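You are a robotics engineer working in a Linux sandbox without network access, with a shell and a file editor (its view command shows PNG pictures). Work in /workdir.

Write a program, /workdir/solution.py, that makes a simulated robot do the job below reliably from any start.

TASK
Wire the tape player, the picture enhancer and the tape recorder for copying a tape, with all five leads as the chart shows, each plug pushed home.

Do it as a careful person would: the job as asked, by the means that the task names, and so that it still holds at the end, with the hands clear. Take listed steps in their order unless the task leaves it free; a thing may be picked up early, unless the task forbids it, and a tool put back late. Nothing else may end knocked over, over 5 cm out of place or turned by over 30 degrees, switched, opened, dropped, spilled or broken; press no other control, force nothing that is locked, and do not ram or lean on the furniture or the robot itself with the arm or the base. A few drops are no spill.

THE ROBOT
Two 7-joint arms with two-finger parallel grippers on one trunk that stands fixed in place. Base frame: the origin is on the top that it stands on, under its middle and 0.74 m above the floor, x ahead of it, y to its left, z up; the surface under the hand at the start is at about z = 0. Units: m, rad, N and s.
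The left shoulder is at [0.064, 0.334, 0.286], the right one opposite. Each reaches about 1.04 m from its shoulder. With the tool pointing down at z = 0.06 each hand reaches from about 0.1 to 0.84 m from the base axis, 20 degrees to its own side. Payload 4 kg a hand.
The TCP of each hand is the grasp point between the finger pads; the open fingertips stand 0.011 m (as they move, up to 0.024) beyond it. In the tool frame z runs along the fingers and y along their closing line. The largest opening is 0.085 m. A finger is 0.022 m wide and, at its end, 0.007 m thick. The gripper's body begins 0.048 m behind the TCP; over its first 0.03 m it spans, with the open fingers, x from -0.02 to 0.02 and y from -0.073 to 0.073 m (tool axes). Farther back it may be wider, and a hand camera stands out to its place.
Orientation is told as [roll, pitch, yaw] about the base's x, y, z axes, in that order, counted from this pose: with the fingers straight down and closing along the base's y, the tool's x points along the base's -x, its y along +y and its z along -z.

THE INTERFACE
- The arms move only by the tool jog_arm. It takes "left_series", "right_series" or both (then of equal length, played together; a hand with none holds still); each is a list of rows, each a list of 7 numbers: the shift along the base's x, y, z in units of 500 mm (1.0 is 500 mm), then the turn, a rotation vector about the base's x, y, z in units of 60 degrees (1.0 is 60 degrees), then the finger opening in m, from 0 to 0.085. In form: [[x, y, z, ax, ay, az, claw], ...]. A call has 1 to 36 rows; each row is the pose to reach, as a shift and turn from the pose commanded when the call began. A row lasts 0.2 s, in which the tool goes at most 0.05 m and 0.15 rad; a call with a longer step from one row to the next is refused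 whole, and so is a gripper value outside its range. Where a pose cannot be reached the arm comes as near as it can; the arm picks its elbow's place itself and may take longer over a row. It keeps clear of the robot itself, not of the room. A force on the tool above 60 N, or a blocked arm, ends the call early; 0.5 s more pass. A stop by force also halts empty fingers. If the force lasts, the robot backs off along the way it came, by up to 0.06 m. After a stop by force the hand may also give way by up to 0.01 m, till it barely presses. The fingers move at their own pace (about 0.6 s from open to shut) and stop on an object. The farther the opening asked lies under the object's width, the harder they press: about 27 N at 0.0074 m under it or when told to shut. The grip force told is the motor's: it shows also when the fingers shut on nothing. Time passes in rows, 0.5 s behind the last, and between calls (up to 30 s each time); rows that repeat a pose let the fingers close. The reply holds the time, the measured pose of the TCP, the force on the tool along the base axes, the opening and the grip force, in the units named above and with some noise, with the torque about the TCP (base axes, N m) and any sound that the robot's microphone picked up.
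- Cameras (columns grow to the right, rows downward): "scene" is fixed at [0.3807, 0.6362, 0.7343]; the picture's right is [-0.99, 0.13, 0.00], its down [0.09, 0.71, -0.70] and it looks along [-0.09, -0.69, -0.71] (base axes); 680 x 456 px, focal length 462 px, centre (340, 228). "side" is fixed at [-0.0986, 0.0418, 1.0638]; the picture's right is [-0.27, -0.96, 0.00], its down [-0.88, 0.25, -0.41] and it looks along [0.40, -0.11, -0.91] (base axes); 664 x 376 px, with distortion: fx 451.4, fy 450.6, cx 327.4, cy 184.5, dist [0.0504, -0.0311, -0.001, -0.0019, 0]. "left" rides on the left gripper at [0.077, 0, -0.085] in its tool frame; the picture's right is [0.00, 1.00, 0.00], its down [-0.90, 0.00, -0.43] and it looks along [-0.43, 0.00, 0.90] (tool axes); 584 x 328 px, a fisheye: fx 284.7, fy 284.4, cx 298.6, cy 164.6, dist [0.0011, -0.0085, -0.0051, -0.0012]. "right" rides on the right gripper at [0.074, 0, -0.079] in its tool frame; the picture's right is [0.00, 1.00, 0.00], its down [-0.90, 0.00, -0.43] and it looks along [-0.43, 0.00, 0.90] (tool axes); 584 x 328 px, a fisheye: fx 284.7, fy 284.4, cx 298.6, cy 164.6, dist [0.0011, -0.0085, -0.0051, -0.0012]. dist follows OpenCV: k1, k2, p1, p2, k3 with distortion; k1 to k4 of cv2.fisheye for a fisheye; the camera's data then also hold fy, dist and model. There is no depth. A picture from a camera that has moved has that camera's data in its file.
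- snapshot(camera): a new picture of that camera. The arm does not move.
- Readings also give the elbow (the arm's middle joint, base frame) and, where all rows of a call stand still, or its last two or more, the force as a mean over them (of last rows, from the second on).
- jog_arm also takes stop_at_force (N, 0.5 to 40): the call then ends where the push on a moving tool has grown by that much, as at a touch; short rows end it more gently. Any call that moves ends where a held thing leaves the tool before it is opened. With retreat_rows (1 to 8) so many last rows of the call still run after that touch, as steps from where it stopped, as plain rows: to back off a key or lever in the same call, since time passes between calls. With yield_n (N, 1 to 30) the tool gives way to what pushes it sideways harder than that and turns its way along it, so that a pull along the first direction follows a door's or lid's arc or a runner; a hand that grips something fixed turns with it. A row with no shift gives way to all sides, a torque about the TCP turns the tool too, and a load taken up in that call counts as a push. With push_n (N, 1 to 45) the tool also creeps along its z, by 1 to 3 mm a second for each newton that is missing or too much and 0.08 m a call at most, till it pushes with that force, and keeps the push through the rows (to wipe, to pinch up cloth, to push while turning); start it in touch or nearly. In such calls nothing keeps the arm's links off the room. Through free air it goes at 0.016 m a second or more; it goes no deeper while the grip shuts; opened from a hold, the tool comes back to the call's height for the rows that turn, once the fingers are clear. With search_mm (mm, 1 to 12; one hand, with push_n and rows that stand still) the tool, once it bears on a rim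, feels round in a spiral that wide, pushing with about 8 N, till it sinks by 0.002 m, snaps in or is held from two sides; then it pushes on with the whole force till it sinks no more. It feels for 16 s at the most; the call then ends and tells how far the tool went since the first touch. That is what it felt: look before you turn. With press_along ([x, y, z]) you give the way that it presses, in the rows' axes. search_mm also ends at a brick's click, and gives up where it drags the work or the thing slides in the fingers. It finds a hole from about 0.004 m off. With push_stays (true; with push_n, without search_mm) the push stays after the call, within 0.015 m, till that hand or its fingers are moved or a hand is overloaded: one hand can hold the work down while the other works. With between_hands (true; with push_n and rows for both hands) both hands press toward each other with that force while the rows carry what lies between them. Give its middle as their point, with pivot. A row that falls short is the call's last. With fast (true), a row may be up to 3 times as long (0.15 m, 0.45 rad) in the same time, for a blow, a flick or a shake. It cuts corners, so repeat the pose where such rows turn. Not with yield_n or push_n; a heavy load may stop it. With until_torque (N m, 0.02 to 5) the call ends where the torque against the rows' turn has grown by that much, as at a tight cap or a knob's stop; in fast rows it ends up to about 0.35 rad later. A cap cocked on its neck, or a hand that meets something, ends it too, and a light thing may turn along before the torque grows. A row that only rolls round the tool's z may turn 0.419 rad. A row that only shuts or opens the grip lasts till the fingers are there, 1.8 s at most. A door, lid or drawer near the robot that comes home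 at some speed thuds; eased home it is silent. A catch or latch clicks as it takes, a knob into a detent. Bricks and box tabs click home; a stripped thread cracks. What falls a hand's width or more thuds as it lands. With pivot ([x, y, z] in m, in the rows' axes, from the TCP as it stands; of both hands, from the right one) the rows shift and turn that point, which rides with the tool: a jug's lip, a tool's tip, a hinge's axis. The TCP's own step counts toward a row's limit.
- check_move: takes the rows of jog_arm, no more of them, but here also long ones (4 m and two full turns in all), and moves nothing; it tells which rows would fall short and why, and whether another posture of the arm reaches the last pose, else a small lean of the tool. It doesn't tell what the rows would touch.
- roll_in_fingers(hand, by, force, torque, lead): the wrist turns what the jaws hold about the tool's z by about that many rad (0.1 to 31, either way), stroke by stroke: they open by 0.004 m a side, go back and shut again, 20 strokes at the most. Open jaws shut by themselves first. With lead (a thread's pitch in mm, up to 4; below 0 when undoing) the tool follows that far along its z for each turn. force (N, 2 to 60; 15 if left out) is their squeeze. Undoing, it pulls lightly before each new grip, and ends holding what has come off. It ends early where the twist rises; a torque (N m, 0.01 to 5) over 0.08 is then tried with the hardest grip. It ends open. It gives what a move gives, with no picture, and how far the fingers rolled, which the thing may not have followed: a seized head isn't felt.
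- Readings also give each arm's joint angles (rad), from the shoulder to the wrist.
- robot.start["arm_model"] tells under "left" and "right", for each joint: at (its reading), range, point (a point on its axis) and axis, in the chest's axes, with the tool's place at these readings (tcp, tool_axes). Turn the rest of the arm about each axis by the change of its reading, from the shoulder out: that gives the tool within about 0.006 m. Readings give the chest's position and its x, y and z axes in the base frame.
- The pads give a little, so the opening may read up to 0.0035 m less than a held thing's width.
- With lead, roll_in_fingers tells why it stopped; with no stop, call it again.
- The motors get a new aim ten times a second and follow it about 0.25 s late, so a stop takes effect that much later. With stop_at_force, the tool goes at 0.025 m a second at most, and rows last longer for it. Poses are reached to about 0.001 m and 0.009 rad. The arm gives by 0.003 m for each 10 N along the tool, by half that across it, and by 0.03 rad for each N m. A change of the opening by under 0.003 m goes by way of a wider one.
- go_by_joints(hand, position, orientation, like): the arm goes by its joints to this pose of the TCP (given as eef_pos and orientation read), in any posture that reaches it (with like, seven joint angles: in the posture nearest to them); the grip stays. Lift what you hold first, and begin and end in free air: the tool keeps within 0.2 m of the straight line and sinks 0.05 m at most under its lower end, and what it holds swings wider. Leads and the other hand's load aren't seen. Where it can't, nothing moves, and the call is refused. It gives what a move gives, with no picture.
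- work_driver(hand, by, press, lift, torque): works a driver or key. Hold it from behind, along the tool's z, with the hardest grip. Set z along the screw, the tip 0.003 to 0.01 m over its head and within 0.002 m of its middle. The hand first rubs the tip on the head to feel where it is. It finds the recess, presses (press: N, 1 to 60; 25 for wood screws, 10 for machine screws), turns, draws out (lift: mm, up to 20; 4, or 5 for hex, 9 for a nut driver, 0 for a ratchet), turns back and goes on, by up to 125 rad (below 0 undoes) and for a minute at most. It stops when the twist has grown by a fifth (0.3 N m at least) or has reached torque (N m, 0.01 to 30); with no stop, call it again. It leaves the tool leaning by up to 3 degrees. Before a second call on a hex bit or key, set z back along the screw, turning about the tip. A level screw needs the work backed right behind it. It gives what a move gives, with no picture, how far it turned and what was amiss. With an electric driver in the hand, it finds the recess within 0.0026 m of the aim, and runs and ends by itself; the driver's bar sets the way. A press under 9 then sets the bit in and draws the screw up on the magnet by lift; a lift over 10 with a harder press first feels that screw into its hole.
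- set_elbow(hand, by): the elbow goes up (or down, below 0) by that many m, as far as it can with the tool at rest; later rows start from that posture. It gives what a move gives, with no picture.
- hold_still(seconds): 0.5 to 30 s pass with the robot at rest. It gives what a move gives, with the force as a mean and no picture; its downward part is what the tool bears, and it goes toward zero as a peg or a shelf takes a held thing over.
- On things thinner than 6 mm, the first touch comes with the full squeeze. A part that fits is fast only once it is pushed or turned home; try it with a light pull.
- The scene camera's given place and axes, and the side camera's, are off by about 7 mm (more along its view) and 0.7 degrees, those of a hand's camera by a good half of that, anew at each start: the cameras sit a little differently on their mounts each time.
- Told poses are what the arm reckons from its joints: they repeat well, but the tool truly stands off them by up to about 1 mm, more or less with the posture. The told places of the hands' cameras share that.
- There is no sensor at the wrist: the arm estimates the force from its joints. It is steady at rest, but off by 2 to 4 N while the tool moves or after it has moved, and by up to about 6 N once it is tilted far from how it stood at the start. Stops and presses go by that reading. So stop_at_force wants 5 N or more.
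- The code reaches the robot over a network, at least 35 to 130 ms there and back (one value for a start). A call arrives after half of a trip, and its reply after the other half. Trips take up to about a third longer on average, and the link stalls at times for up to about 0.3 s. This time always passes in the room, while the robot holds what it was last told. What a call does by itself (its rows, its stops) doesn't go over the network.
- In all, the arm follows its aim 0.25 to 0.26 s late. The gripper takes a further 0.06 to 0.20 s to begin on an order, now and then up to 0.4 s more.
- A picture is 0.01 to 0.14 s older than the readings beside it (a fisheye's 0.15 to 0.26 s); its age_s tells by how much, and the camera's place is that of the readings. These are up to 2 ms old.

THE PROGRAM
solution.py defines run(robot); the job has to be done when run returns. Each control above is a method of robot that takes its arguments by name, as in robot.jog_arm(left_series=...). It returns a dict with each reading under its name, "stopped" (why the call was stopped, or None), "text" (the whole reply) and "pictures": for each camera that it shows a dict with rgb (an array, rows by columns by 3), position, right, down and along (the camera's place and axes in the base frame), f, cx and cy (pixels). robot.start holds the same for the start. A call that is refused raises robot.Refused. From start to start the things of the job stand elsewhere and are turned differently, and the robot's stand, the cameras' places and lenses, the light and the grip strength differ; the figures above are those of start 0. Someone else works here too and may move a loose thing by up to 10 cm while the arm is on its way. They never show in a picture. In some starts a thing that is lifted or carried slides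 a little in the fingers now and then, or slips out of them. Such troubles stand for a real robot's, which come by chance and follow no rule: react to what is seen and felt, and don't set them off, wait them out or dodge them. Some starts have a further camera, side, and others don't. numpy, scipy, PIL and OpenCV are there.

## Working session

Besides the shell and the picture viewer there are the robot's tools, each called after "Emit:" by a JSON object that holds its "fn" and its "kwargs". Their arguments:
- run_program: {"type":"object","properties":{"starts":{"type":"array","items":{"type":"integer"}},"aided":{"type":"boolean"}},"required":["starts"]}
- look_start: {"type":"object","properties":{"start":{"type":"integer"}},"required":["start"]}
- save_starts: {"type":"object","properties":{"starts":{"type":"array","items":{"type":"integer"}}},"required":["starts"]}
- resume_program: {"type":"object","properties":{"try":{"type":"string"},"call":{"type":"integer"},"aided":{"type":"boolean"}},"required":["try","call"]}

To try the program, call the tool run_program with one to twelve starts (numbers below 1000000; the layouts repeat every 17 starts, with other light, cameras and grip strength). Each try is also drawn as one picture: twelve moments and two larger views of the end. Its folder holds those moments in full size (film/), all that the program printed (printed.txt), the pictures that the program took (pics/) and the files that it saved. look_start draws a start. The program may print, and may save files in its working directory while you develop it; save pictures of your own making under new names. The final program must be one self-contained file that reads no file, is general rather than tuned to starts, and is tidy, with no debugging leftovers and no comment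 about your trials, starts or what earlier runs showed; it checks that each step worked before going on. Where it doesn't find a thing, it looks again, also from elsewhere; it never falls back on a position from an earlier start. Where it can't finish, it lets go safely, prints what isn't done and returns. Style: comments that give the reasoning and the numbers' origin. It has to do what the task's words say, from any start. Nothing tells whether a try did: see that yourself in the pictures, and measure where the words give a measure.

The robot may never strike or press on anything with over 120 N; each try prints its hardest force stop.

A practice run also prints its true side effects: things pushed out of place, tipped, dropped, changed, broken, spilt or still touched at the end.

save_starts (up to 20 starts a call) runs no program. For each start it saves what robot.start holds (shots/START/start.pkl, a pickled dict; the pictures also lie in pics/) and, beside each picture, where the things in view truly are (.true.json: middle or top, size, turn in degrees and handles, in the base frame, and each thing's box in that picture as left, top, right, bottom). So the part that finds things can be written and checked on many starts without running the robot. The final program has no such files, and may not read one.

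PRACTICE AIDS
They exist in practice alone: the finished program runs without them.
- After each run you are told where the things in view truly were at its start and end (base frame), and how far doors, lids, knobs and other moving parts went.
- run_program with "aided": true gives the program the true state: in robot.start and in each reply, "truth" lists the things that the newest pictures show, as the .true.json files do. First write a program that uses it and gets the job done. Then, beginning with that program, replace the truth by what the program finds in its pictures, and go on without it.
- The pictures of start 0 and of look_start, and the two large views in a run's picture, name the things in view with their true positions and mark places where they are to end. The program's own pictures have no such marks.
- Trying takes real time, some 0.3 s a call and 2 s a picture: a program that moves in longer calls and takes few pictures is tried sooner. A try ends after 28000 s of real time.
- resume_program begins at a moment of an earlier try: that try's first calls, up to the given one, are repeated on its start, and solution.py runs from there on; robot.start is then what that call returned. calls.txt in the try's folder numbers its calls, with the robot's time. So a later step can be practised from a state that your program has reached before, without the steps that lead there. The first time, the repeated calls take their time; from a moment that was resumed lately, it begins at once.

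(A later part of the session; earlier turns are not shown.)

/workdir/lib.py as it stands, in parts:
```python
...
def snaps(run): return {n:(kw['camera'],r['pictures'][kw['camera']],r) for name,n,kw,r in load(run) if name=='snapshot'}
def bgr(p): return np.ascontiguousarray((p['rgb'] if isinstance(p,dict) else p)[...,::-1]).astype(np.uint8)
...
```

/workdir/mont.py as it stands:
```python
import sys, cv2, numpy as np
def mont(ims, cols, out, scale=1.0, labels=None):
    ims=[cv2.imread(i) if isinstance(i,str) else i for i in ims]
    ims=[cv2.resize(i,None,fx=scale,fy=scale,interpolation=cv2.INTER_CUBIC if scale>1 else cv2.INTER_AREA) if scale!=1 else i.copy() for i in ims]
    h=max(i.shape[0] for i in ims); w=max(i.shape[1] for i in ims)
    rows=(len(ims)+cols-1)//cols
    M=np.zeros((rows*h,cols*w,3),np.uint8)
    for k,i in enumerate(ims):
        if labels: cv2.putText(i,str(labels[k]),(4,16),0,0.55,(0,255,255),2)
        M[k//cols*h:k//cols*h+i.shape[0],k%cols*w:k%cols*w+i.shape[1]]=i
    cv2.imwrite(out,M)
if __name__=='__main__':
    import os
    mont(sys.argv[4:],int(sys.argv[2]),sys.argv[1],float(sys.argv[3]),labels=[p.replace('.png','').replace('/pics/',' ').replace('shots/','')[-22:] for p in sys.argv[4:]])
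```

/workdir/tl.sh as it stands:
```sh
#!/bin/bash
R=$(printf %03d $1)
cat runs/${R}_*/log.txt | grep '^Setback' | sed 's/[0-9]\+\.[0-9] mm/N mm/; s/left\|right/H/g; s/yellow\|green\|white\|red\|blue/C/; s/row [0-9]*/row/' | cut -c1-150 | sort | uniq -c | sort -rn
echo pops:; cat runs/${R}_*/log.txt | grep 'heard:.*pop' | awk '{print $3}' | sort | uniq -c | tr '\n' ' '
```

```bash
cd /workdir && sed -n 271,540p src/80_job.py; cat exp/dev.py exp/lim.py
```

```text
            if body.gap(hand) < 0.0008:
                self.forget(plug, 0.05)
            self.lay_back(carry, gone)
            raise
        self.forget(plug, 0.05)
        self.let_go(carry)

    def press(self, socket):
        """Takes hold of a plug that stands in its socket, and pushes it home."""
        if socket not in self.room.seated:
            return
        body, lean = self.body, self.room.seated.pop(socket)   # it is no obstacle to this hold
        carry = Planner(body).pressing(socket)
        self.room.seated[socket] = lean
        if carry is None:
            raise Setback(f"no way to press the {LEAD_OF[socket]} plug")
        self.get_ready(carry)
        try:
            body.move(carry.hand, *carry.way_in[:2], step=0.025)
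            body.move(carry.hand, carry.way_in[2], step=0.004, stop_at_force=7)
            body.grip(carry.hand, 0.0)
            if body.gap(carry.hand) < 0.006:   # something else covered the hole
                del self.room.seated[socket]
            self.check_hold(carry)
            self.bear_down(carry.hand)
        finally:
            self.let_go(carry)

    def lay_back(self, carry, gone):
        body, hand = self.body, carry.hand
        if gone and body.gap(hand) > 0.0008:
            reached = np.argmin([np.abs(tool - body.tool(hand)).max() for tool in gone])
            body.jog(hand, steps_through([body.tool(hand), *gone[reached::-1], carry.way_in[1]], 0.02))
            body.jog(hand, steps_through([body.tool(hand), carry.grasp.tool], 0.004), stop_at_force=7)
        body.grip(hand, max(READY_GAP, carry.grasp.gap))
        body.jog(hand, steps_through([body.tool(hand), body.aloft(body.tool(hand))], 0.02))

    def study(self, socket):
        plug, views = self.find_plug(socket)
        return Planner(self.body, plug, trace_cable(views, plug.colour, plug.tail, self.room), Ground(views, plug, self.room),
                       min(0.3 * self.setbacks[socket], 1.5))

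    def unpin(self, socket):
        """Lifts a device off the cable of this socket's plug, if one stands on it."""
        planner = self.study(socket)
        if not planner.pinned():
            planner.cable, _ = self.follow_cable(planner.plug.colour, np.r_[planner.plug.tail[:1], planner.cable])
        if planner.pinned():
            self.measure(planner.pinned()[0])
        pinned = planner.pinned()
        # The enhancer is light enough to tip up under a shove.
        if pinned and (pinned[0].name != "enhancer" and self.heave(*pinned) or self.shove(*pinned)):
            self.caught.insert(0, socket)
        elif len(planner.cable) * CABLE_STEP > 0.9 * CABLE_LENGTH[planner.plug.colour]:
            self.caught = [s for s in self.caught if s != PARTNER[socket]]   # all of it was seen

    def make_room(self, plug):
        """Shoves a device back that stands too close to the plug; tells whether it did."""
        balls = np.c_[plug.point([0, 0.02, 0.04]), [0.045] * 3]   # what a skewed hand needs
        return plug.centre[2] < 0.035 and any(
            self.shove(device, balls) for device in self.room.devices.values()
            if device.distance(plug.centre) < 0.04)

    def put_back(self, device):
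        """A cable has dragged the device along, which may have strained the plugs as well."""
        seated, away = set(self.room.seated), device.place - self.first_places[device.name]
        self.left_at[device.name] = device
        for socket in seated & {(device.name, label) for label in device.sockets}:
            self.strained |= seated & {socket, PARTNER[socket]}
        if norm(away[:2]) > 0.035 or abs(away[2]) > 0.33:
            self.shove(device, np.empty((0, 4)))

    def shove(self, device, balls):
        """Shoves the device back, off the balls; tells whether there was a way to do so."""
        body = self.body
        goal = place_behind(self.room, device, self.first_places[device.name], balls, heaved=False)
        if goal is None or self.device_moves >= MOST_DEVICE_MOVES:
            return False
        move = goal.place - device.place
        spot = device.size * [-0.5, 0, 1] + [0, shove_offset(device, norm(move[:2]), move[2]), -0.028]
        start, end = outward(device.frame, spot), outward(goal.frame, spot)
        # The fingers rub upward, which takes the weight off the front feet.
        carry = Planner(body).shoving(device, start, end - start + 0.014 * EZ)
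        if carry is None:
            return False
        self.device_moves += 1
        self.get_ready(carry)
        hand = carry.hand
        try:
            body.grip(hand, 0.0)
            if body.move(hand, *carry.way_in, step=0.01, stop_at_force=10):
                raise Setback("the fingers came down on something")
            for _ in range(2):   # the second makes up for what the arm gave in the first
                body.jog(hand, steps_through([body.tool(hand), *carry.way], 0.005), stop_at_force=35)
        finally:
            body.jog(hand, steps_through([body.tool(hand), *carry.way_in[1::-1]], 0.015))
            body.grip(hand, READY_GAP)
        self.measure(goal)
        return True

    def heave(self, device, balls):
        """Lifts the device back, off the balls; tells whether there was a way to do so."""
        goal = place_behind(self.room, device, self.first_places[device.name], balls, heaved=True)
        if goal is None:
            return False
        body, motion = self.body, goal.frame @ np.linalg.inv(device.frame)
        holds = clasp(body, device, motion)
        if holds is None:
            return False
        self.device_moves += 1
        far, near = HANDS if device.place[1] < 0 else HANDS[::-1]
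        body.park(near)
        for hand in (far, near):
            route = body.route(hand, [holds[hand][1]])
            if route is None:
                raise Setback(f"no clear way for the {hand} arm")
            body.go_by_joints(hand, route)
        try:
            for hand, (way, _) in holds.items():
                body.grip(hand, 0.0)
                body.move(hand, way[0])
                if body.move(hand, *way[1:], step=0.01, stop_at_force=10):
                    raise Setback("the fingers came down on something")
            body.heave(motion)
        finally:
            for hand, (way, _) in holds.items():
                out = unit((way[1] - way[2])[:3, 3])
                beside = shifted(body.tool(hand), 0.003 * out)
                body.jog(hand, [beside] * 2 + steps_through([beside, body.aloft(beside)], 0.015))
                body.grip(hand, READY_GAP)
        self.measure(goal)
        return True

    def follow_cable(self, colour, cable):
        """The cable traced on as far as it can be seen, and the last pictures of it."""
        body, room, views = self.body, self.room, []
        while len(cable) * CABLE_STEP < CABLE_LENGTH[colour]:
            target, views = cable[-1] + 0.04 * unit(cable[-1] - cable[-2]), []
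            for slant in ((-0.5, 0), (0, 0.4), (0, -0.4)):
                eyes = [target + distance * unit([slant[0] + nearer, slant[1], 1])
                        for distance in (0.24, 0.3, 0.36) for nearer in (0, -0.2)]
                first, second = HANDS if target[1] > 0 else HANDS[::-1]
                views.append(body.look_at(first, target, eyes) or body.look_at(second, target, eyes))
            views = [view for view in views if view]
            if len(views) < 2:
                raise Setback(f"the {colour} cable is out of sight")
            more = trace_cable(views, colour, cable[-2:], room)
            cable = np.r_[cable, more[1:]]
            if len(more) < 25:
                break
        return cable[:int(CABLE_LENGTH[colour] / CABLE_STEP)], views

    def swing_out(self, socket):
        """Swings the lead that stands in this socket out onto the table; tells whether it did."""
        seated = Plug(LEAD_OF[socket], self.room.socket(socket) + BARREL_LENGTH / 2 * EZ, -EZ)
        cable, views = self.follow_cable(seated.colour, seated.tail)
        axis = unit(cable[-1] - cable[-2])
        free = Plug(seated.colour, cable[-1] + (PLUG_LENGTH - BARREL_LENGTH / 2) * axis, axis)
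        planner = Planner(self.body, free, cable[::-1], Ground(views, free, self.room), 0.5)
        carry = planner.swinging(socket)
        if carry:
            self.carry_out(carry, free)
            self.sighted[free.colour] = []
        return carry is not None

    def advance(self, socket):
        """Seats a plug in the socket, or moves it to where that can be done next time."""
        if socket in self.hemmed and PARTNER[socket] in self.room.seated:
            self.hemmed.remove(socket)
            if self.swing_out(PARTNER[socket]):
                return
        self.hemmed.add(socket)
        planner = self.study(socket)
        plug = planner.plug
        seating = planner.seating(socket)
        shifting = planner.shifting(socket) if seating is None or self.tries[socket] % 4 == 0 else None
        carry = shifting or seating
        # A hold that is much askew or far along the cable often fails.
        if not seating and (not shifting or shifting.cost > 2.6) and self.make_room(plug):
            self.hemmed.remove(socket)
            return
        if carry is None:
            raise Setback(f"no way to take the {plug.colour} plug where it lies")
        if self.setbacks[socket] % 4:
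            self.hemmed.remove(socket)
        self.carry_out(carry, plug, None if shifting else socket)
        self.hemmed.discard(socket)
        end = carry.end[:3, 3]
        for other in self.sighted[plug.colour]:
            other.centre = other.towed(end, arched=not shifting)
        if shifting:
            axis = carry.end[:3, 0]
            self.sighted[plug.colour].append(Plug(plug.colour, end + (carry.grasp.station - 0.013) * axis, axis, 1.0))

    def hems_mate(self, socket):
        """Whether beginning a long lead at this socket would tow its other plug up to a device."""
        room, colour = self.room, LEAD_OF[socket]
        if CABLE_LENGTH[colour] < 0.4 or PARTNER[socket] in room.seated:
            return False
        moves = [(plug.centre, plug.towed(room.socket(socket))) for plug in self.sighted[colour] if plug.match > 0.35]
        return any(norm(end - start) > 0.03 and device.distance(end) < 0.04
                   for start, end in moves for device in room.devices.values())

    def next_socket(self, left):
        """A socket that gives trouble waits, as other moves may free its lead. So does one whose
        lead is better begun at the other end, and with it those further out on its device."""
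        later = [s for s in left if self.hems_mate(s) and not self.hems_mate(PARTNER[s])]
        return min(left, key=lambda socket: ORDER.index(socket) + 0.4 * self.setbacks[socket] + 3.5 * any(
            s[0] == socket[0] and ORDER.index(s) <= ORDER.index(socket) for s in later))

    def look_around(self):
        self.find_devices()
        for ahead, aside in ((-0.12, -0.42), (-0.17, -0.15), (-0.12, 0.42), (-0.17, 0.15)):
            self.survey(ahead, aside, CHART)
        devices, sighted = self.room.devices, self.sighted
        self.first_places = {name: device.place for name, device in devices.items()}
        self.left_at = dict(devices)
        self.caught = [socket for socket in ORDER if any(
            runs_into(plug, devices[socket[0]]) for plug in sighted[LEAD_OF[socket]])]
        self.caught += [socket for socket in ORDER if socket not in self.caught and any(
            stands_between(sighted[LEAD_OF[socket]], device) for device in devices.values())]

    def work(self):
        body, devices, seated = self.body, self.room.devices, self.room.seated
        pops, finished = body.pops, False
        while True:
            left = [s for s in ORDER if s not in seated and self.tries[s] < MOST_TRIES
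                    and body.reading["time"] < MOST_TIME]
            if body.pops > pops or not (left or finished):
                self.unsure |= set(seated)
                self.loose = list(seated)[::-1]
            pops, finished = body.pops, not left
            dragged = [d for d in devices.values() if d.apart(self.left_at[d.name]) > 0.012]
            try:
                if self.unsure:
                    self.review()
                elif dragged:
                    self.put_back(dragged[0])
                elif self.loose and not self.all_snapped():
                    self.press(self.loose.pop(0))
                elif self.caught and self.device_moves < MOST_DEVICE_MOVES - 2:
                    self.unpin(self.caught.pop(0))
                elif left:
                    socket = self.next_socket(left)
                    self.tries[socket] += 1
                    self.setbacks[socket] += 1
                    self.advance(socket)
                    self.setbacks[socket] -= 1
                elif self.strained:
                    self.press(self.strained.pop())
                else:
                    return
            except Setback as setback:
                print(f"Setback: {setback}.")


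def run(robot):
    job = Job(robot)
    try:
        job.look_around()
        job.work()
        for hand in HANDS:
            job.body.park(hand)
    except Setback as setback:
        print(f"Stopped: {setback}.")
    undone = [socket for socket in ORDER if job.room is None or socket not in job.room.seated]
    for device, label in undone:
        print(f"Not done: the {LEAD_OF[device, label]} lead is not in the {device}'s {label}.")
    if not undone:
        print("All ten plugs are home.")


# ======================= development harness (not part of the program) =======================
import pickle, time, traceback, builtins
np.set_printoptions(precision=4,suppress=True,linewidth=170)
LOG=None; SPY=None
def print(*a):
    builtins.print(*a,file=LOG,flush=True)
class Spy:
    def __init__(s,robot):
        s.r=robot; s.Refused=robot.Refused; s.start=dict(robot.start); s.n=0; s.last=s.start; s.f=open('log.pkl','wb'); s.verbose=False; s.tag=''; s.truth=[]; s.t0=time.time()
        pickle.dump(('start',0,{},s.start),s.f)
    def note(s,kind,**kw): pickle.dump(('note',s.n,kind,kw),s.f); s.f.flush()
    def __getattr__(s,name):
        def call(**kw):
            if time.time()-s.t0>LIMIT: raise TimeoutError()
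            try: r=getattr(s.r,name)(**kw)
            except s.Refused: print(' REFUSED',name,{k:np.round(v,3) if isinstance(v,list) else v for k,v in kw.items()} if name!='jog_arm' else '',s.last['left_joint angles'],s.last['right_joint angles']); raise
            s.n+=1
            if name=='snapshot':
                r['tag']=s.tag; s.truth=r.get('truth',[]); r['seated']=dict(s.job.room.seated) if s.job.room else {}
            elif name!='check_move':
                s.last=r
                h=kw.get('hand') or ('left' if 'left_series' in kw else 'right')
                extra=[l for l in r['text'].split('\n') if not any(k in l for k in ('chest','allow a turn','time:','left_','right_','so far'))]
                extra=[re.sub(r'stopped in row (\d+) .*the force on the tool changed by as much as was asked.*',r'TOUCH r\1',l) for l in extra]
                print('   ' if extra else '      ','#%d %.1f'%(s.n,r['time']),s.tag,name[:3],h,r[h+'_eef_pos'],'F',r.get(h+'_mean force',r[h+'_wrist_force']),'gap',r[h+'_finger_gap'],*extra)
            pickle.dump((name,s.n,kw,r if name=='snapshot' else {k:v for k,v in r.items() if k!='pictures'}),s.f); s.f.flush()
            return r
        return call
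def desc(c): return 'none' if c is None else '%s roll %d lean %d skew %d rev %d st %.3f side %d to %s cost %.2f'%(c.hand,round(np.degrees(c.grasp.kind[1])),round(np.degrees(c.grasp.kind[2])),round(np.degrees(c.grasp.kind[3])),c.grasp.kind[4],c.grasp.station,round(np.degrees(heading(c.end[:3,2]+c.end[:3,0]))),c.end[:3,3].round(3),c.cost)
def hook(cls,name,before=None,after=None):
    old=getattr(cls,name)
    def new(self,*a,**k):
        tag=SPY.tag; SPY.tag=name
        try:
            if before: before(self,*a,**k)
            r=old(self,*a,**k)
            if after: after(self,r,*a,**k)
            return r
        finally: SPY.tag=tag
    setattr(cls,name,new)
def found(job,r,socket):
    p=r[0]; T=[t for t in SPY.truth if t['name']==p.colour+' plug']; t=min(T,key=lambda t:norm(t['centre']-p.centre),default=None)
    print(' PLUG #%d'%SPY.n,p.centre,'head %d tilt %d match %.2f'%(np.degrees(heading(p.axis)),np.degrees(np.arcsin(p.axis[2])),p.match),*(['err',((p.centre-t['centre'])*1000).round(1),'yaw',t['yaw'],'tilt',t.get('tilt')] if t else []))
    SPY.note('plug',socket=socket,plug=vars(p),seated=dict(job.room.seated),tries=job.tries[socket])
for n in ('survey','close_views','review','get_ready','take','push_home','lay_back'): hook(Job,n)
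hook(Job,'close_views',lambda j,g:(print('  guess #%d'%SPY.n,g.colour,g.centre,'head %d match %.2f'%(np.degrees(heading(g.axis)),g.match)),SPY.note('guess',plug=dict(vars(g)))))
hook(Job,'find_plug',None,found)
hook(Job,'advance',lambda j,s:print('== #%d t%.0f'%(SPY.n,SPY.last['time']),LEAD_OF[s],s,j.tries[s]))
hook(Job,'carry_out',lambda j,c,p,s=None:print(' SEAT' if s else ' SHIFT',desc(c)))
hook(Job,'review',lambda j:print(' REVIEW #%d'%SPY.n,min(j.unsure)[0]),lambda j,r:print('  seated',len(j.room.seated),'snaps',j.body.snaps,'pops',j.body.pops))
hook(Job,'unpin',lambda j,s:print(' UNPIN #%d'%SPY.n,s))
for n in ('heave','shove'): hook(Job,n,lambda j,d,g,n=n:print(' %s #%d'%(n.upper(),SPY.n),d.name,d.place,getattr(place_behind(j.room,d,j.first_places[d.name],g,n=='heave'),'place',None)),lambda j,r,d,g:print('  now',r,j.room.devices[d.name].place))
hook(Job,'put_back',lambda j,d:print(' DRAGGED #%d'%SPY.n,d.name,j.left_at[d.name].place,d.place))
hook(Planner,'shoving',None,lambda p,c,d,s,u:print('  shoving',s,u,c and (c.hand,np.degrees(c.grasp.kind),c.cost)))
hook(Job,'follow_cable',None,lambda j,r,c,s:(print('  cable',len(s),len(r[0]),r[0][-1]),SPY.note('cable',cable=r[0],seated=dict(j.room.seated))))
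hook(Job,'swing_out',lambda j,s:print(' FOLLOW #%d'%SPY.n,s))
hook(Job,'press',lambda j,s:print(' PRESS #%d'%SPY.n,s))
hook(Job,'look_around',lambda j:setattr(SPY,'job',j))
real_run=run
def run(robot):
    global LOG,SPY
    LOG=open('log.txt','w'); SPY=Spy(robot)
    try: real_run(SPY)
    except Exception: print(traceback.format_exc()); builtins.print(traceback.format_exc().strip().split('\n')[-1])
    builtins.print('seated',len(SPY.job.room.seated),'tries',list(SPY.job.tries.values()),'wall %.0f'%(time.time()-SPY.t0))
LIMIT=3600
```

```bash
cd /workdir && export OMP_NUM_THREADS=1 OPENBLAS_NUM_THREADS=1; ./tl.sh 037; cat ev.py; python3 ev.py 037 "did not snap" 16 54 | cut -c1-210
```

```text
pops:
import sys,re,glob
# ev.py run pattern before [starts]: the lines before each match
run,pat,nb=int(sys.argv[1]),sys.argv[2],int(sys.argv[3])
def short(l):
    l=re.sub(r' +',' ',l.strip()); l=re.sub(r'(\d\.\d\d\d)\d+(?=[,\] ])',r'\1',l); l=re.sub(r'(#\d+) [\d.]+ ',r'\1 ',l); l=l.replace('the held thing left the tool','LEFT').replace(' jog ',' ').replace(', ',' ')
    return re.sub(r'stopped in row (\d+) \(\w+ hand\): ',r'r\1 ',l)[:135]
for d in sorted(glob.glob('runs/%03d_*'%run),key=lambda d:int(d.split('start')[1])):
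    s=d.split('start')[1]
    if len(sys.argv)>4 and s not in sys.argv[4:]: continue
    L=open(d+'/log.txt').read().split('\n')
    for i,l in enumerate(L):
        if re.search(pat,l):
            eq=[x for x in L[:i] if x.startswith('==')][-1].split(); pl=([x for x in L[:i] if x.startswith((' SEAT',' SHIFT',' PRESS'))] or [''])[-1]
            print('--',s,eq[3],eq[-1],re.sub(r' to \[.*','',pl),'|',short(l)[:60])
            for x in L[i-nb:i]: print('    ',short(x))
-- 54 green 1  SEAT left roll -30 lean 58 skew -12 rev 0 st 0.019 side 165 | Setback: the plug did not snap in.
     #254 get_ready right [0.350 -0.328 0.718] F [-2.6 3.7 -3.1] gap 0.0236
     #255 get_ready go_ left [0.487 -0.173 0.676] F [-3.7 2.4 3.3] gap 0.024
     #256 get_ready go_ left [0.392 -0.100 0.241] F [-2.0 -0.2 2.6] gap 0.024
     #257 take left [0.392 -0.100 0.059] F [-5.6 5.6 17.9] gap 0.0288
     #259 take left [0.390 -0.113 0.031] F [-3.1 0.4 1.7] gap 0.028 TOUCH r9
     #260 take left [0.389 -0.112 0.031] F [-4.71 0.96 2.08] gap 0.0132
     #261 carry_out left [0.391 -0.114 0.097] F [-1.2 0.0 2.0] gap 0.0132
     #262 carry_out left [0.450 -0.140 0.113] F [-2.4 1.5 2.1] gap 0.0128
     #264 push_home left [0.449 -0.140 0.113] F [-2.1 0.3 1.9] gap 0.0128
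     #265 push_home left [0.450 -0.141 0.097] F [-2.5 -0.7 1.9] gap 0.012 TOUCH r16
     #266 push_home left [0.452 -0.142 0.091] F [-1.95 0.65 10.98] gap 0.012 the left tool went since the first touch: [0.001 -0.001 -0.005]
     #267 push_home left [0.454 -0.142 0.090] F [-4.01 2.64 13.44] gap 0.0128
     #268 lay_back left [0.389 -0.099 0.041] F [-4.5 -0.1 1.9] gap 0.0128
     #269 lay_back left [0.390 -0.115 0.032] F [-5.8 0.5 3.5] gap 0.0128
     #270 lay_back left [0.391 -0.115 0.031] F [-3.17 0.35 2.91] gap 0.028
     #271 lay_back left [0.391 -0.115 0.242] F [-2.8 0.2 2.3] gap 0.028
-- 54 green 2  SEAT left roll -30 lean 50 skew -12 rev 0 st 0.019 side 150 | Setback: the plug did not snap in.
     #284 get_ready right [0.351 -0.329 0.718] F [-2.4 3.8 -2.4] gap 0.0236
     #285 get_ready go_ left [0.483 -0.158 0.709] F [-4.4 1.2 1.5] gap 0.028
     #286 get_ready go_ left [0.390 -0.102 0.241] F [-1.7 -1.1 2.6] gap 0.028
     #287 take left [0.390 -0.102 0.052] F [-2.4 0.7 2.9] gap 0.028
     #289 take left [0.390 -0.117 0.032] F [-1.9 0.4 3.1] gap 0.028
     #290 take left [0.389 -0.117 0.032] F [-1.94 0.42 2.71] gap 0.0132
     #291 carry_out left [0.389 -0.117 0.099] F [-2.2 0.4 2.7] gap 0.0132
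     #292 carry_out left [0.450 -0.136 0.111] F [-2.9 0.3 2.2] gap 0.0128
     #294 push_home left [0.450 -0.136 0.111] F [-3.1 0.6 2.4] gap 0.0128
     #295 push_home left [0.451 -0.137 0.096] F [-1.8 2.6 2.2] gap 0.012 TOUCH r14
     #296 push_home left [0.451 -0.133 0.087] F [-2.87 1.85 9.95] gap 0.013 the left tool went since the first touch: [-0.001 0.005 -0.007]
     #297 push_home left [0.453 -0.134 0.085] F [-13.09 -6.63 16.78] gap 0.0136
     #298 lay_back left [0.396 -0.088 0.039] F [-2.8 0.3 2.3] gap 0.0128
     #299 lay_back left [0.389 -0.118 0.032] F [-1.7 0.2 2.2] gap 0.0128
     #300 lay_back left [0.389 -0.118 0.032] F [-2.09 0.22 2.41] gap 0.028
     #301 lay_back left [0.389 -0.117 0.242] F [-2.6 0.3 1.6] gap 0.0276cat: 'runs/031_*/log.txt': No such file or directory
cat: 'runs/031_*/log.txt': No such file or directory
```

```bash
cd /workdir && export OMP_NUM_THREADS=1 OPENBLAS_NUM_THREADS=1; cat tl.sh show.py; python3 ev.py 037 "did not snap" 12 30 65 66 53| cut -c1-160 | grep -v "lay_back\|get_ready"
```

```text
#!/bin/bash
R=$(printf %03d $1)
cat runs/${R}_*/log.txt | grep '^Setback' | sed 's/[0-9]\+\.[0-9] mm/N mm/; s/left\|right/H/g; s/yellow\|green\|white\|red\|blue/C/; s/row [0-9]*/row/' | cut -c1-150 | sort | uniq -c | sort -rn
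echo pops:; cat runs/${R}_*/log.txt | grep 'heard:.*pop' | awk '{print $3}' | sort | uniq -c | tr '\n' ' '
from lib import *
# show.py run cols scale n1 n2 ... (or a-b ranges)
S=snaps(sys.argv[1]); ns=[]
for a in sys.argv[4:]:
    if '-' in a: lo,hi=map(int,a.split('-')); ns+=[n for n in S if lo<=n<=hi]
    else: ns.append(int(a))
mont([bgr(S[n][1]) for n in ns],int(sys.argv[2]),'tmp/a.png',float(sys.argv[3]),labels=['%d %s %s'%(n,S[n][0],S[n][2]['tag']) for n in ns])
-- 30 blue 1  SEAT left roll 0 lean 50 skew 12 rev 0 st 0.019 side 60 | Setback: the plug did not snap in.
     #327 take left [0.266 0.376 0.024] F [0.5 -1.4 0.9] gap 0.0276
     #328 take left [0.266 0.376 0.024] F [0.29 -1.75 0.81] gap 0.0127
     #329 carry_out left [0.266 0.376 0.177] F [2.0 -0.7 0.9] gap 0.0127
     #330 carry_out left [0.465 0.306 0.130] F [-0.6 -1.4 -1.1] gap 0.0127
     #332 push_home left [0.466 0.305 0.130] F [-0.9 -1.5 -0.9] gap 0.0127
     #333 push_home left [0.466 0.306 0.121] F [-1.5 -0.5 1.3] gap 0.012 TOUCH r10
     #334 push_home left [0.469 0.302 0.114] F [-1.31 -0.41 6.47] gap 0.012 the left tool went since the first touch: [0.003 -0.005 -0.007]
     #335 push_home left [0.468 0.299 0.109] F [-0.73 -1.04 12.48] gap 0.0127
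-- 53 red 5  SEAT right roll 0 lean 58 skew 0 rev 0 st 0.019 side -165 | Setback: the plug did not snap in.
     #244 take right [0.286 0.285 0.021] F [0.4 -1.3 -0.2] gap 0.0227
     #245 take right [0.286 0.285 0.021] F [-0.05 -1.07 -0.64] gap 0.0127
     #246 carry_out right [0.286 0.284 0.110] F [0.6 -0.9 -1.7] gap 0.0127
     #247 carry_out right [0.383 0.223 0.127] F [0.2 0.1 0.0] gap 0.0127
     #249 push_home right [0.382 0.224 0.127] F [1.4 -0.4 -0.3] gap 0.0127
     #250 push_home right [0.382 0.225 0.114] F [0.3 -0.4 2.0] gap 0.012 TOUCH r13
     #251 push_home right [0.375 0.225 0.108] F [1.36 -1.38 7.95] gap 0.012 the right tool went since the first touch: [-0.007 0.000 -0.006]
     #252 push_home right [0.374 0.225 0.108] F [-1.15 -4.67 11.52] gap 0.0127
-- 65 white 1  SEAT right roll 0 lean 58 skew 24 rev 0 st 0.019 side -75 | Setback: the plug did not snap in.
     #144 take right [0.244 -0.135 0.022] F [-1.4 0.7 1.4] gap 0.0318
     #145 take right [0.244 -0.135 0.022] F [-1.49 0.47 0.56] gap 0.0133
     #146 carry_out right [0.243 -0.135 0.112] F [-0.3 0.3 -2.8] gap 0.0133
     #147 carry_out right [0.416 -0.149 0.127] F [-1.2 1.0 -0.3] gap 0.0129
     #149 push_home right [0.416 -0.149 0.128] F [-1.2 0.6 -1.1] gap 0.0129
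     #150 push_home right [0.415 -0.149 0.119] F [1.1 -0.4 1.3] gap 0.012 TOUCH r9
     #151 push_home right [0.414 -0.155 0.113] F [0.46 0.53 6.81] gap 0.012 the right tool went since the first touch: [-0.000 -0.006 -0.005
     #152 push_home right [0.413 -0.152 0.109] F [5.25 3.44 11.77] gap 0.0129
-- 66 white 1  SEAT left roll 0 lean 32 skew 0 rev 0 st 0.019 side 75 | Setback: the plug did not snap in.
     #309 take left [0.261 0.226 0.025] F [-1.3 3.0 1.9] gap 0.024
     #310 take left [0.261 0.226 0.025] F [-1.73 2.06 3.92] gap 0.0128
     #311 carry_out left [0.261 0.227 0.176] F [-0.5 1.3 -0.6] gap 0.0128
     #312 carry_out left [0.391 0.216 0.122] F [-0.3 1.1 1.6] gap 0.0128
     #314 push_home left [0.391 0.217 0.124] F [-0.7 0.7 -0.3] gap 0.0128
     #315 push_home left [0.391 0.217 0.111] F [-1.5 0.0 4.0] gap 0.012 TOUCH r11
     #316 push_home left [0.390 0.214 0.103] F [-1.2 0.67 9.36] gap 0.012 the left tool went since the first touch: [-0.001 -0.002 -0.008] r
     #317 push_home left [0.390 0.214 0.102] F [-2.78 2.36 15.27] gap 0.0128
```

```bash
cd /workdir && export OMP_NUM_THREADS=1 OPENBLAS_NUM_THREADS=1; cat lib.py | head -50; cat > t16.py <<'E'
from lib import *
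ims=[];labs=[]
for a in sys.argv[1:]:
    r,ns=a.split(':'); S=snaps(r)
    for n in map(int,ns.split(',')):
        im=bgr(S[n][1]); ims.append(im[90:328,170:430]); labs.append('%s %d'%(r,n))
mont(ims,4,'tmp/a.png',1.5,labels=labs)
E
python3 t16.py 37.54:258,263,288,293 37.30:326,331 37.53:243,248 37.65:143,148 37.66:308,313
```

```text
import glob,pickle,time,sys,json
for f in sorted(glob.glob('/workdir/src/*.py')): exec(compile(open(f).read(),f,'exec'))
np.set_printoptions(precision=4,suppress=True,linewidth=170)
from mont import mont
def start(s): return pickle.load(open(f'/workdir/shots/{s}/start.pkl','rb'))
def load(run):
    d=sorted(glob.glob('/workdir/runs/%03d_*'%run))[0] if isinstance(run,int) else '/workdir/runs/%03d_start%s'%(int(run.split('.')[0]),run.split('.')[1])
    out=[]
    with open(d+'/log.pkl','rb') as f:
        while True:
            try: out.append(pickle.load(f))
            except Exception: break
    return out
def snaps(run): return {n:(kw['camera'],r['pictures'][kw['camera']],r) for name,n,kw,r in load(run) if name=='snapshot'}
def bgr(p): return np.ascontiguousarray((p['rgb'] if isinstance(p,dict) else p)[...,::-1]).astype(np.uint8)
def truth(n):
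    T={}
    for f in glob.glob(f'/workdir/shots/{n}/pics/*.true.json'):
        for t in json.load(open(f))['things']: T[(t['name'],tuple(t['centre']))]=t
    return list(T.values())
class Fake:
    def __init__(s,n): s.start=start(n)
def body(S):
    f=Fake.__new__(Fake); f.start=S; b=Body(f)
    dev={n:fit_device(n,[r for v in b.first_views for r in find_rings(v,DEVICES[n][0][2])]) for n in DEVICES}
    b.room=Room(dev,[a.points[0]*[1,1,0] for a in b.arms.values()]); b.tracker=Tracker(b.cameras,dev)
    for v in b.first_views: b.tracker.learn(v)
    return b
def replay(run,b=None,upto=10**9):
    """yields (n, body, view, reply) for each hand picture of a run, and (n, body, kind, data) for notes"""
    L=load(run); b=b or body(L[0][3])
    for name,n,kw,r in L[1:]:
        if n>upto: break
        if name=='snapshot':
            h=kw['camera']
            if h in HANDS:
                b.room.seated=dict(r.get('seated',{}))
                v=View(r['pictures'][h],b.cameras[h],b.in_view(h)); v.n=n; v.truth=r.get('truth',[]); v.tag=r.get('tag'); b.tracker.learn(v); yield n,b,v,r
        elif name=='note': yield n,b,kw,r
        elif name!='check_move': b.reading=r
def crop(im,v,p,z,w=110,h=None):
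    c=(v.project(p)+.5)*z-.5; return cv2.getRectSubPix(im,(int(w*z),int((h or w)*z)),(float(c[0]),float(c[1])))
def draw(im,v,p,col=(255,255,0),z=1):
    s=unit(np.cross(p.axis,p.centre-v.eye)); prof=[(-0.01,0),(0,0),(0,.0065),(.026,.0065),(.026,.0046),(.038,.0032)]
    P=[p.point(a)+s*r for a,r in prof]+[p.point(a)-s*r for a,r in prof[::-1]]
    cv2.polylines(im,[(((v.project(np.array(P))+.5)*z-.5)*16).astype(np.int32)],True,col,1,cv2.LINE_AA,4)
def pic(v,z=1): return cv2.resize(bgr(np.clip(v.rgb,0,255)),None,fx=z,fy=z,interpolation=cv2.INTER_CUBIC)
```

View /workdir/tmp/a.png

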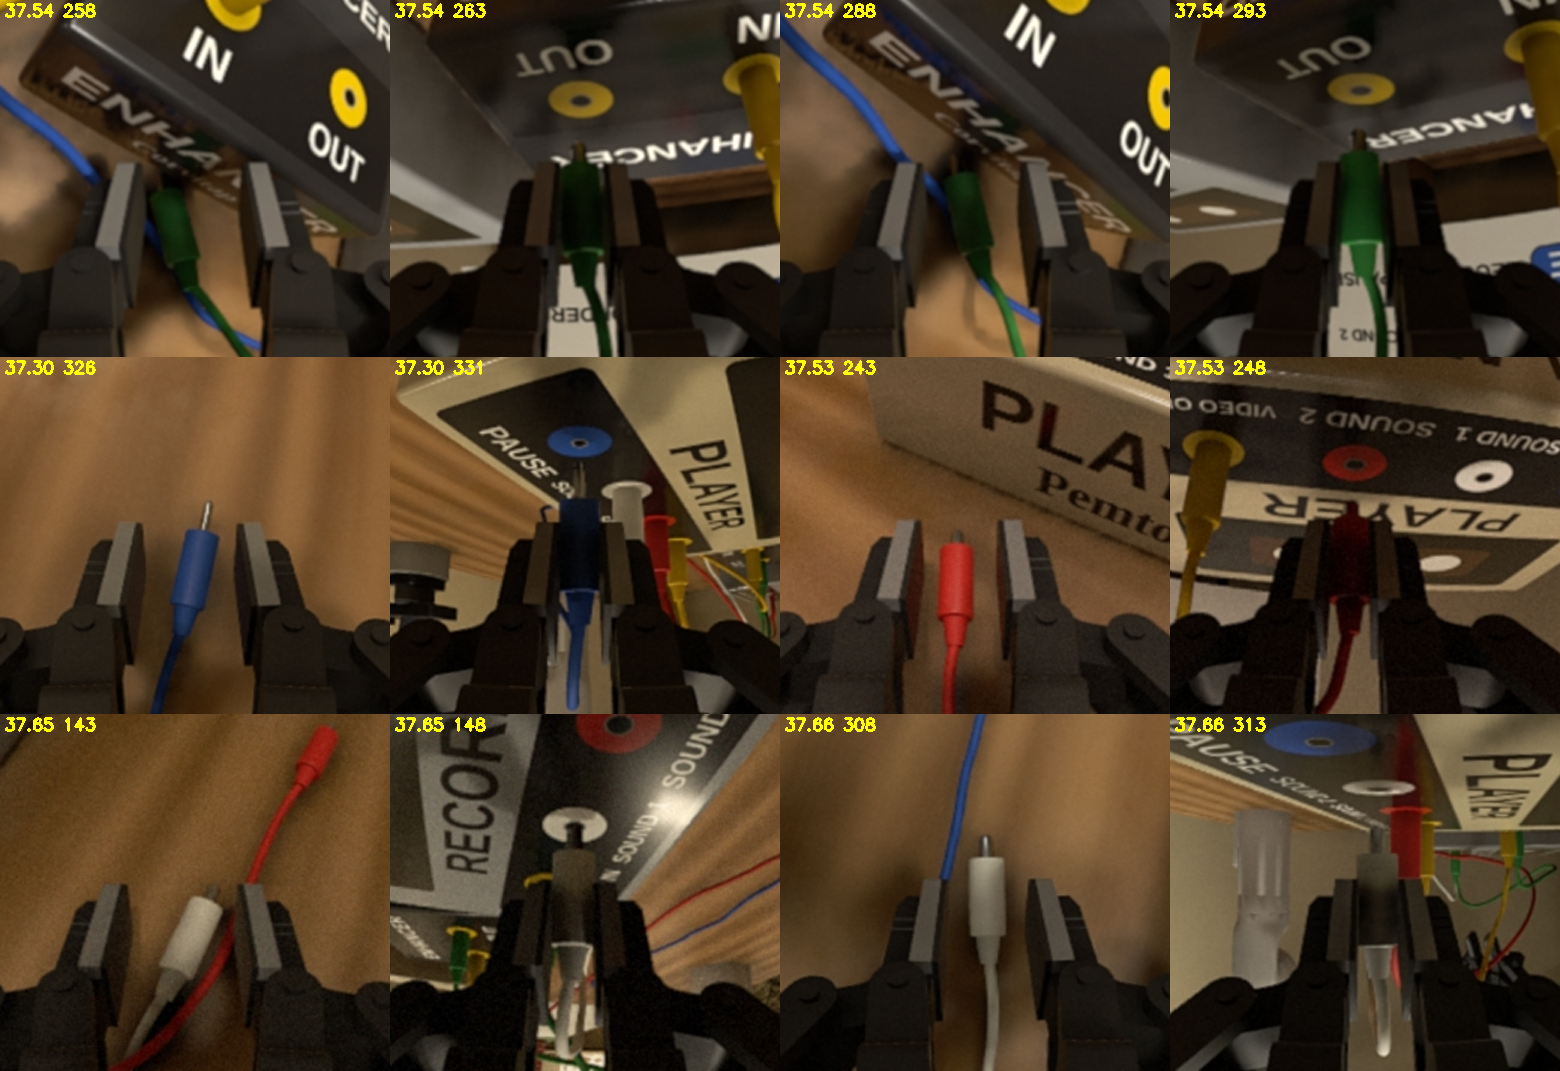

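```bash
cd /workdir && export OMP_NUM_THREADS=1 OPENBLAS_NUM_THREADS=1; ./tl.sh 37; echo; for s in 30 63 66; do echo S$s; grep -n -B6 -A8 REFUSED runs/037_start$s/log.txt | cut -c1-330 | sed 's/F \[.*//; s/  */ /g'; done
```

```text
      6 Setback: the plug did not snap in.
      5 Setback: the arm has no room for that move.
      3 Setback: the robot refused: it found no way there; nothing moved.
      3 Setback: the H arm has no room for the carry.
      3 Setback: no clear way for the H arm.
      2 Setback: the fingers, N mm apart, do not hold the lead as they should.
      1 Setback: the plug is not where it was measuC.
      1 Setback: the fingers came down on something.
      1 Setback: the H arm did not get there (None).
pops:
      1 carry_out 
S30
103- #112 209.0 close_views jog right [0.2603, -0.0484, 0.1037] 
104- #114 211.3 close_views jog right [0.2487, -0.017, 0.0914] 
105- #115 212.1 close_views jog right [0.2491, -0.0173, 0.0913] 
106- PLUG #116 [ 0.2961 -0.059 0.0065] head -118 tilt 0 match 0.69 err [ 0.1 -0. -0.5] yaw 154.0 tilt 88
107- SEAT left roll 0 lean 42 skew 0 rev 0 st 0.019 side -135 to [0.476 0.015 0.079] cost 1.56
108- #117 217.6 get_ready go_ right [0.5114, -0.1079, 0.4986] 
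109: REFUSED go_by_joints {'hand': 'right', 'position': array([ 0.217, -0.44 , 0.903]), 'orientation': array([-2.268, 0.737, 0.573]), 'like': array([ 0.111, -0.872, -0.084, 1.751, -1.758, -0.608, 1.379])} [-0.024, 0.499, 0.113, 1.752, -0.607, 1.203, -0.864] [0.815, -0.023, -0.106, 1.799, -2.023, -0.955, 2.121]
110-Setback: the robot refused: it found no way there; nothing moved.
111-== #117 t218 yellow ('enhancer', 'IN') 2
112- guess #117 yellow [ 0.2961 -0.059 0.0078] head -118 match 0.80
113- #118 220.7 close_views jog right [0.2609, -0.0472, 0.1041] 
114- #119 221.5 close_views jog right [0.2613, -0.0472, 0.1042] 
115- #121 224.0 close_views jog right [0.2963, -0.0337, 0.1131] 
116- #122 224.7 close_views jog right [0.2964, -0.0337, 0.1129] 
117- PLUG #123 [ 0.2965 -0.0591 0.0065] head -116 tilt 0 match 0.75 err [ 0.5 -0.1 -0.5] yaw 154.0 tilt 88
S63
75- #76 157.0 shove jog right [0.452, -0.2344, 0.3221] 
76- #77 157.8 shove jog right [0.452, -0.2342, 0.3223] 
77- now True [ 0.52 -0.2351 0.0122]
78-== #78 t158 green ('recorder', 'VIDEO IN') 2
79- guess #78 green [ 0.3819 -0.3512 0.0066] head -92 match 0.80
80- #79 162.9 close_views go_ right [0.4941, -0.3664, 0.3511] 
81: REFUSED go_by_joints {'hand': 'right', 'position': array([ 0.362, -0.369, 0.115]), 'orientation': array([-0.321, -0.035, -3.129]), 'like': array([ 0.085, 0.467, 0.664, 2.167, -0.678, 0.941, 1.064])} [1.14, 1.14, -0.41, 0.632, 0.716, 1.351, -1.389] [0.169, 0.173, 0.524, 1.588, -0.361, 1.279, 1.454]
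82-Setback: the robot refused: it found no way there; nothing moved.
83-== #79 t163 green ('recorder', 'VIDEO IN') 3
84- #80 166.8 survey jog right [0.3978, -0.1636, 0.3364] 
85- #81 167.6 survey jog right [0.3975, -0.1634, 0.3366] 
86- #83 172.4 survey jog right [0.3512, -0.3291, 0.72] 
87- #84 175.9 survey jog left [0.2962, 0.1743, 0.3467] 
88- #85 176.7 survey jog left [0.2967, 0.1737, 0.3469] 
89- guess #86 green [ 0.3821 -0.3526 0.0065] head -92 match 0.64
S66
70- #71 151.1 shove jog left [0.3893, -0.0666, 0.0654] 
71- #72 153.7 shove jog left [0.333, -0.0782, 0.1308] 
72- #73 155.4 shove jog left [0.3333, -0.0781, 0.1308] 
73- #74 159.6 shove jog right [0.4238, -0.0551, 0.3027] 
74- #75 160.5 shove jog right [0.4238, -0.055, 0.3027] 
75- #77 170.2 shove go_ right [0.4767, -0.0466, 0.4213] 
76: REFUSED go_by_joints {'hand': 'right', 'position': array([0.377, 0.022, 0.28 ]), 'orientation': array([ 0.362, 0.348, -3.013]), 'like': array([ 1.025, 0.496, -0.18 , 1.424, 0.559, 1.432, -1.264])} [0.796, 0.67, -0.597, 1.719, 0.845, 1.002, 1.117] [0.661, 0.419, -0.232, 1.025, 0.422, 1.669, -0.319]
77-Setback: the robot refused: it found no way there; nothing moved.
78- DRAGGED #77 enhancer [ 0.4345 -0.0551 0.2077] [ 0.4674 -0.0509 0.2128]
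79-== #77 t170 yellow ('enhancer', 'IN') 2
80- FOLLOW #77 ('player', 'VIDEO OUT')
81- #78 173.1 follow_cable jog left [0.3293, 0.0546, 0.2812] 
82- #79 174.0 follow_cable jog left [0.3291, 0.0544, 0.2814] 
83- #81 177.3 follow_cable jog left [0.4135, 0.1582, 0.2871] 
84- #82 178.2 follow_cable jog left [0.4133, 0.1573, 0.2866] 
```

```bash
cd /workdir && export OMP_NUM_THREADS=1 OPENBLAS_NUM_THREADS=1; cat rp.py; grep -v '^     \|^    #' runs/037_start53/log.txt | cut -c1-140 | sed -n 20,75p
```

```text
from lib import *
def at(run,n0):
    """the planner as it stood at the plug note n0"""
    V=[]
    for n,b,v,r in replay(run,upto=n0):
        if isinstance(v,View): V=V[-1:]+[v]
        elif v=='plug' and n==n0:
            p=Plug(**r['plug']); b.room.seated=r['seated']
            return b,Planner(b,p,trace_cable(V,p.colour,p.tail,b.room),Ground(V,p,b.room),0),r['socket'],V
def parts(b,hand,q,other):
    c,r=b.shape(hand,q); L,C=len(Arm.LINKS),Arm.COLUMN; rv,_=b.shape(OTHER[hand],other[None])
    bt=norm(c[:,C:,None]-rv[0])-r[C:,None]-r; own=norm(c[:,L-2:,None]-c[:,None,:C+2])-r[L-2:,None]-r[:C+2]
    for d in (bt,own): d[:,-len(HAND_HULL):,:3]+=.03
    return dict(furn=(b.room.furniture(c[:,C:])-r[C:]).min()-.018,work=(b.room.work(c[:,C:L])-r[C:L]).min()-.008,other=bt.min()-.025,own=own.min()-.02,slack=.2*(b.arms[hand].slack(q).min()-.1),head=b.headroom(b.arms[hand].forward(q)[2]).min())
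def fmt(d): return {k:round(float(v),3) for k,v in d.items()}
def reading(run,n0): return [r for name,n,kw,r in load(run) if n==n0 and name not in('note','snapshot')][0]
  guess #96 yellow [0.28   0.2881 0.0075] head 157 match 1.00
 PLUG #104 [0.2746 0.2889 0.0065] head 125 tilt 0 match 0.69 err [ 0.6 -0.1 -0.5] yaw -144.0 tilt 90
 SEAT right roll 0 lean 32 skew -24 rev 0 st 0.019 side -165 to [0.385 0.06  0.08 ] cost 3.01
== #121 t291 green ('recorder', 'VIDEO IN') 1
  guess #121 green [ 0.281  -0.3499  0.0065] head -86 match 0.72
 PLUG #130 [ 0.2772 -0.3474  0.0065] head -86 tilt 0 match 0.82 err [ 0.2  0.6 -0.5] yaw 7.0 tilt 90
 SEAT right roll 0 lean 58 skew 12 rev 0 st 0.019 side -75 to [ 0.368 -0.118  0.094] cost 1.51
== #144 t351 green ('enhancer', 'OUT') 1
  guess #144 green [ 0.2594 -0.0052  0.0065] head 93 match 0.69
 PLUG #150 [ 0.2455 -0.0268  0.012 ] head 52 tilt -29 match 0.81 err [-0.5  1.2  0. ] yaw 33.0 tilt 63
 SEAT right roll 0 lean 32 skew 12 rev 0 st 0.019 side 165 to [0.385 0.002 0.08 ] cost 1.80
== #166 t403 red ('player', 'SOUND 2') 1
  guess #166 red [0.2181 0.4143 0.0065] head 92 match 0.85
 PLUG #173 [0.215  0.4143 0.0065] head 91 tilt 0 match 0.90 err [-0.   0.3 -0.5] yaw 9.0 tilt 90
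 SEAT left roll 0 lean 58 skew 12 rev 0 st 0.019 side 90 to [0.397 0.229 0.094] cost 1.85
Setback: no clear way for the left arm.
== #175 t422 red ('player', 'SOUND 2') 2
  guess #175 red [0.215  0.4143 0.0071] head 91 match 0.80
 PLUG #181 [0.2152 0.4144 0.0065] head 91 tilt 0 match 0.90 err [ 0.2  0.4 -0.5] yaw 9.0 tilt 90
 SEAT left roll 0 lean 58 skew 12 rev 0 st 0.019 side 90 to [0.397 0.229 0.094] cost 2.53
Setback: no clear way for the left arm.
== #181 t430 red ('player', 'SOUND 2') 3
  guess #181 red [0.2152 0.4144 0.0072] head 91 match 0.80
 PLUG #187 [0.2153 0.4145 0.0065] head 91 tilt 0 match 0.90 err [ 0.3  0.5 -0.5] yaw 9.0 tilt 90
 SEAT left roll 0 lean 58 skew 12 rev 0 st 0.019 side 90 to [0.397 0.229 0.094] cost 2.15
Setback: no clear way for the left arm.
== #187 t438 white ('recorder', 'SOUND 1') 1
  guess #187 white [ 0.209  -0.3269  0.0065] head -88 match 0.60
 PLUG #193 [ 0.2058 -0.3238  0.0095] head -88 tilt 1 match 0.70 err [0.8 0.2 3.5] yaw 2.0 tilt 90
 SEAT right roll 0 lean 58 skew -12 rev 0 st 0.019 side -60 to [ 0.369 -0.169  0.094] cost 1.65
== #207 t508 red ('player', 'SOUND 2') 4
  guess #207 red [0.2153 0.4145 0.0074] head 91 match 0.80
 PLUG #213 [0.215  0.4145 0.0065] head 91 tilt 0 match 0.90 err [ 0.   0.5 -0.5] yaw 9.0 tilt 90
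 SHIFT right roll 0 lean 25 skew 0 rev 0 st 0.019 side 68 to [0.294 0.287 0.008] cost 1.23
== #226 t551 red ('player', 'SOUND 2') 5
  guess #226 red [0.296  0.293  0.0075] head 67 match 1.00
 PLUG #237 [0.3036 0.2958 0.0082] head 33 tilt 7 match 0.89 err [ 0.6 -0.2  1.2] yaw -55.0 tilt 90
 SEAT right roll 0 lean 58 skew 0 rev 0 st 0.019 side -165 to [0.398 0.228 0.094] cost 3.98
Setback: the plug did not snap in.
 REVIEW #256 player
  seated 5 snaps 5 pops 0
== #262 t656 red ('player', 'SOUND 2') 6
  guess #262 red [0.3036 0.2958 0.0089] head 33 match 0.80
 PLUG #271 [0.3056 0.2982 0.0065] head 49 tilt 0 match 0.90 err [-0.4  0.2 -0.5] yaw 138.0 tilt 90
 SEAT left roll 0 lean 50 skew 24 rev 0 st 0.019 side 60 to [0.398 0.229 0.095] cost 2.46
== #286 t717 white ('player', 'SOUND 1') 1
  guess #286 white [0.2123 0.3062 0.0065] head 91 match 0.57
  guess #293 white [0.1939 0.3013 0.0088] head 78 match 0.80
 PLUG #302 [0.1939 0.3019 0.0065] head 78 tilt 0 match 0.67 err [-0.1  0.9 -0.5] yaw -12.0 tilt 90
 SEAT left roll 0 lean 58 skew 0 rev 0 st 0.019 side 105 to [0.395 0.278 0.094] cost 1.02
== #315 t784 red ('recorder', 'SOUND 2') 1
  guess #315 red [ 0.2441 -0.2471  0.0065] head -88 match 0.85
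 PLUG #321 [ 0.2323 -0.2988  0.0065] head -85 tilt 0 match 0.89 err [ 0.3  1.2 -0.5] yaw -175.0 tilt 90
 SEAT right roll 0 lean 58 skew 0 rev 0 st 0.019 side -60 to [ 0.371 -0.219  0.094] cost 1.21
== #337 t840 blue ('player', 'PAUSE') 1
  guess #337 blue [0.1471 0.4283 0.0065] head 91 match 0.79
```

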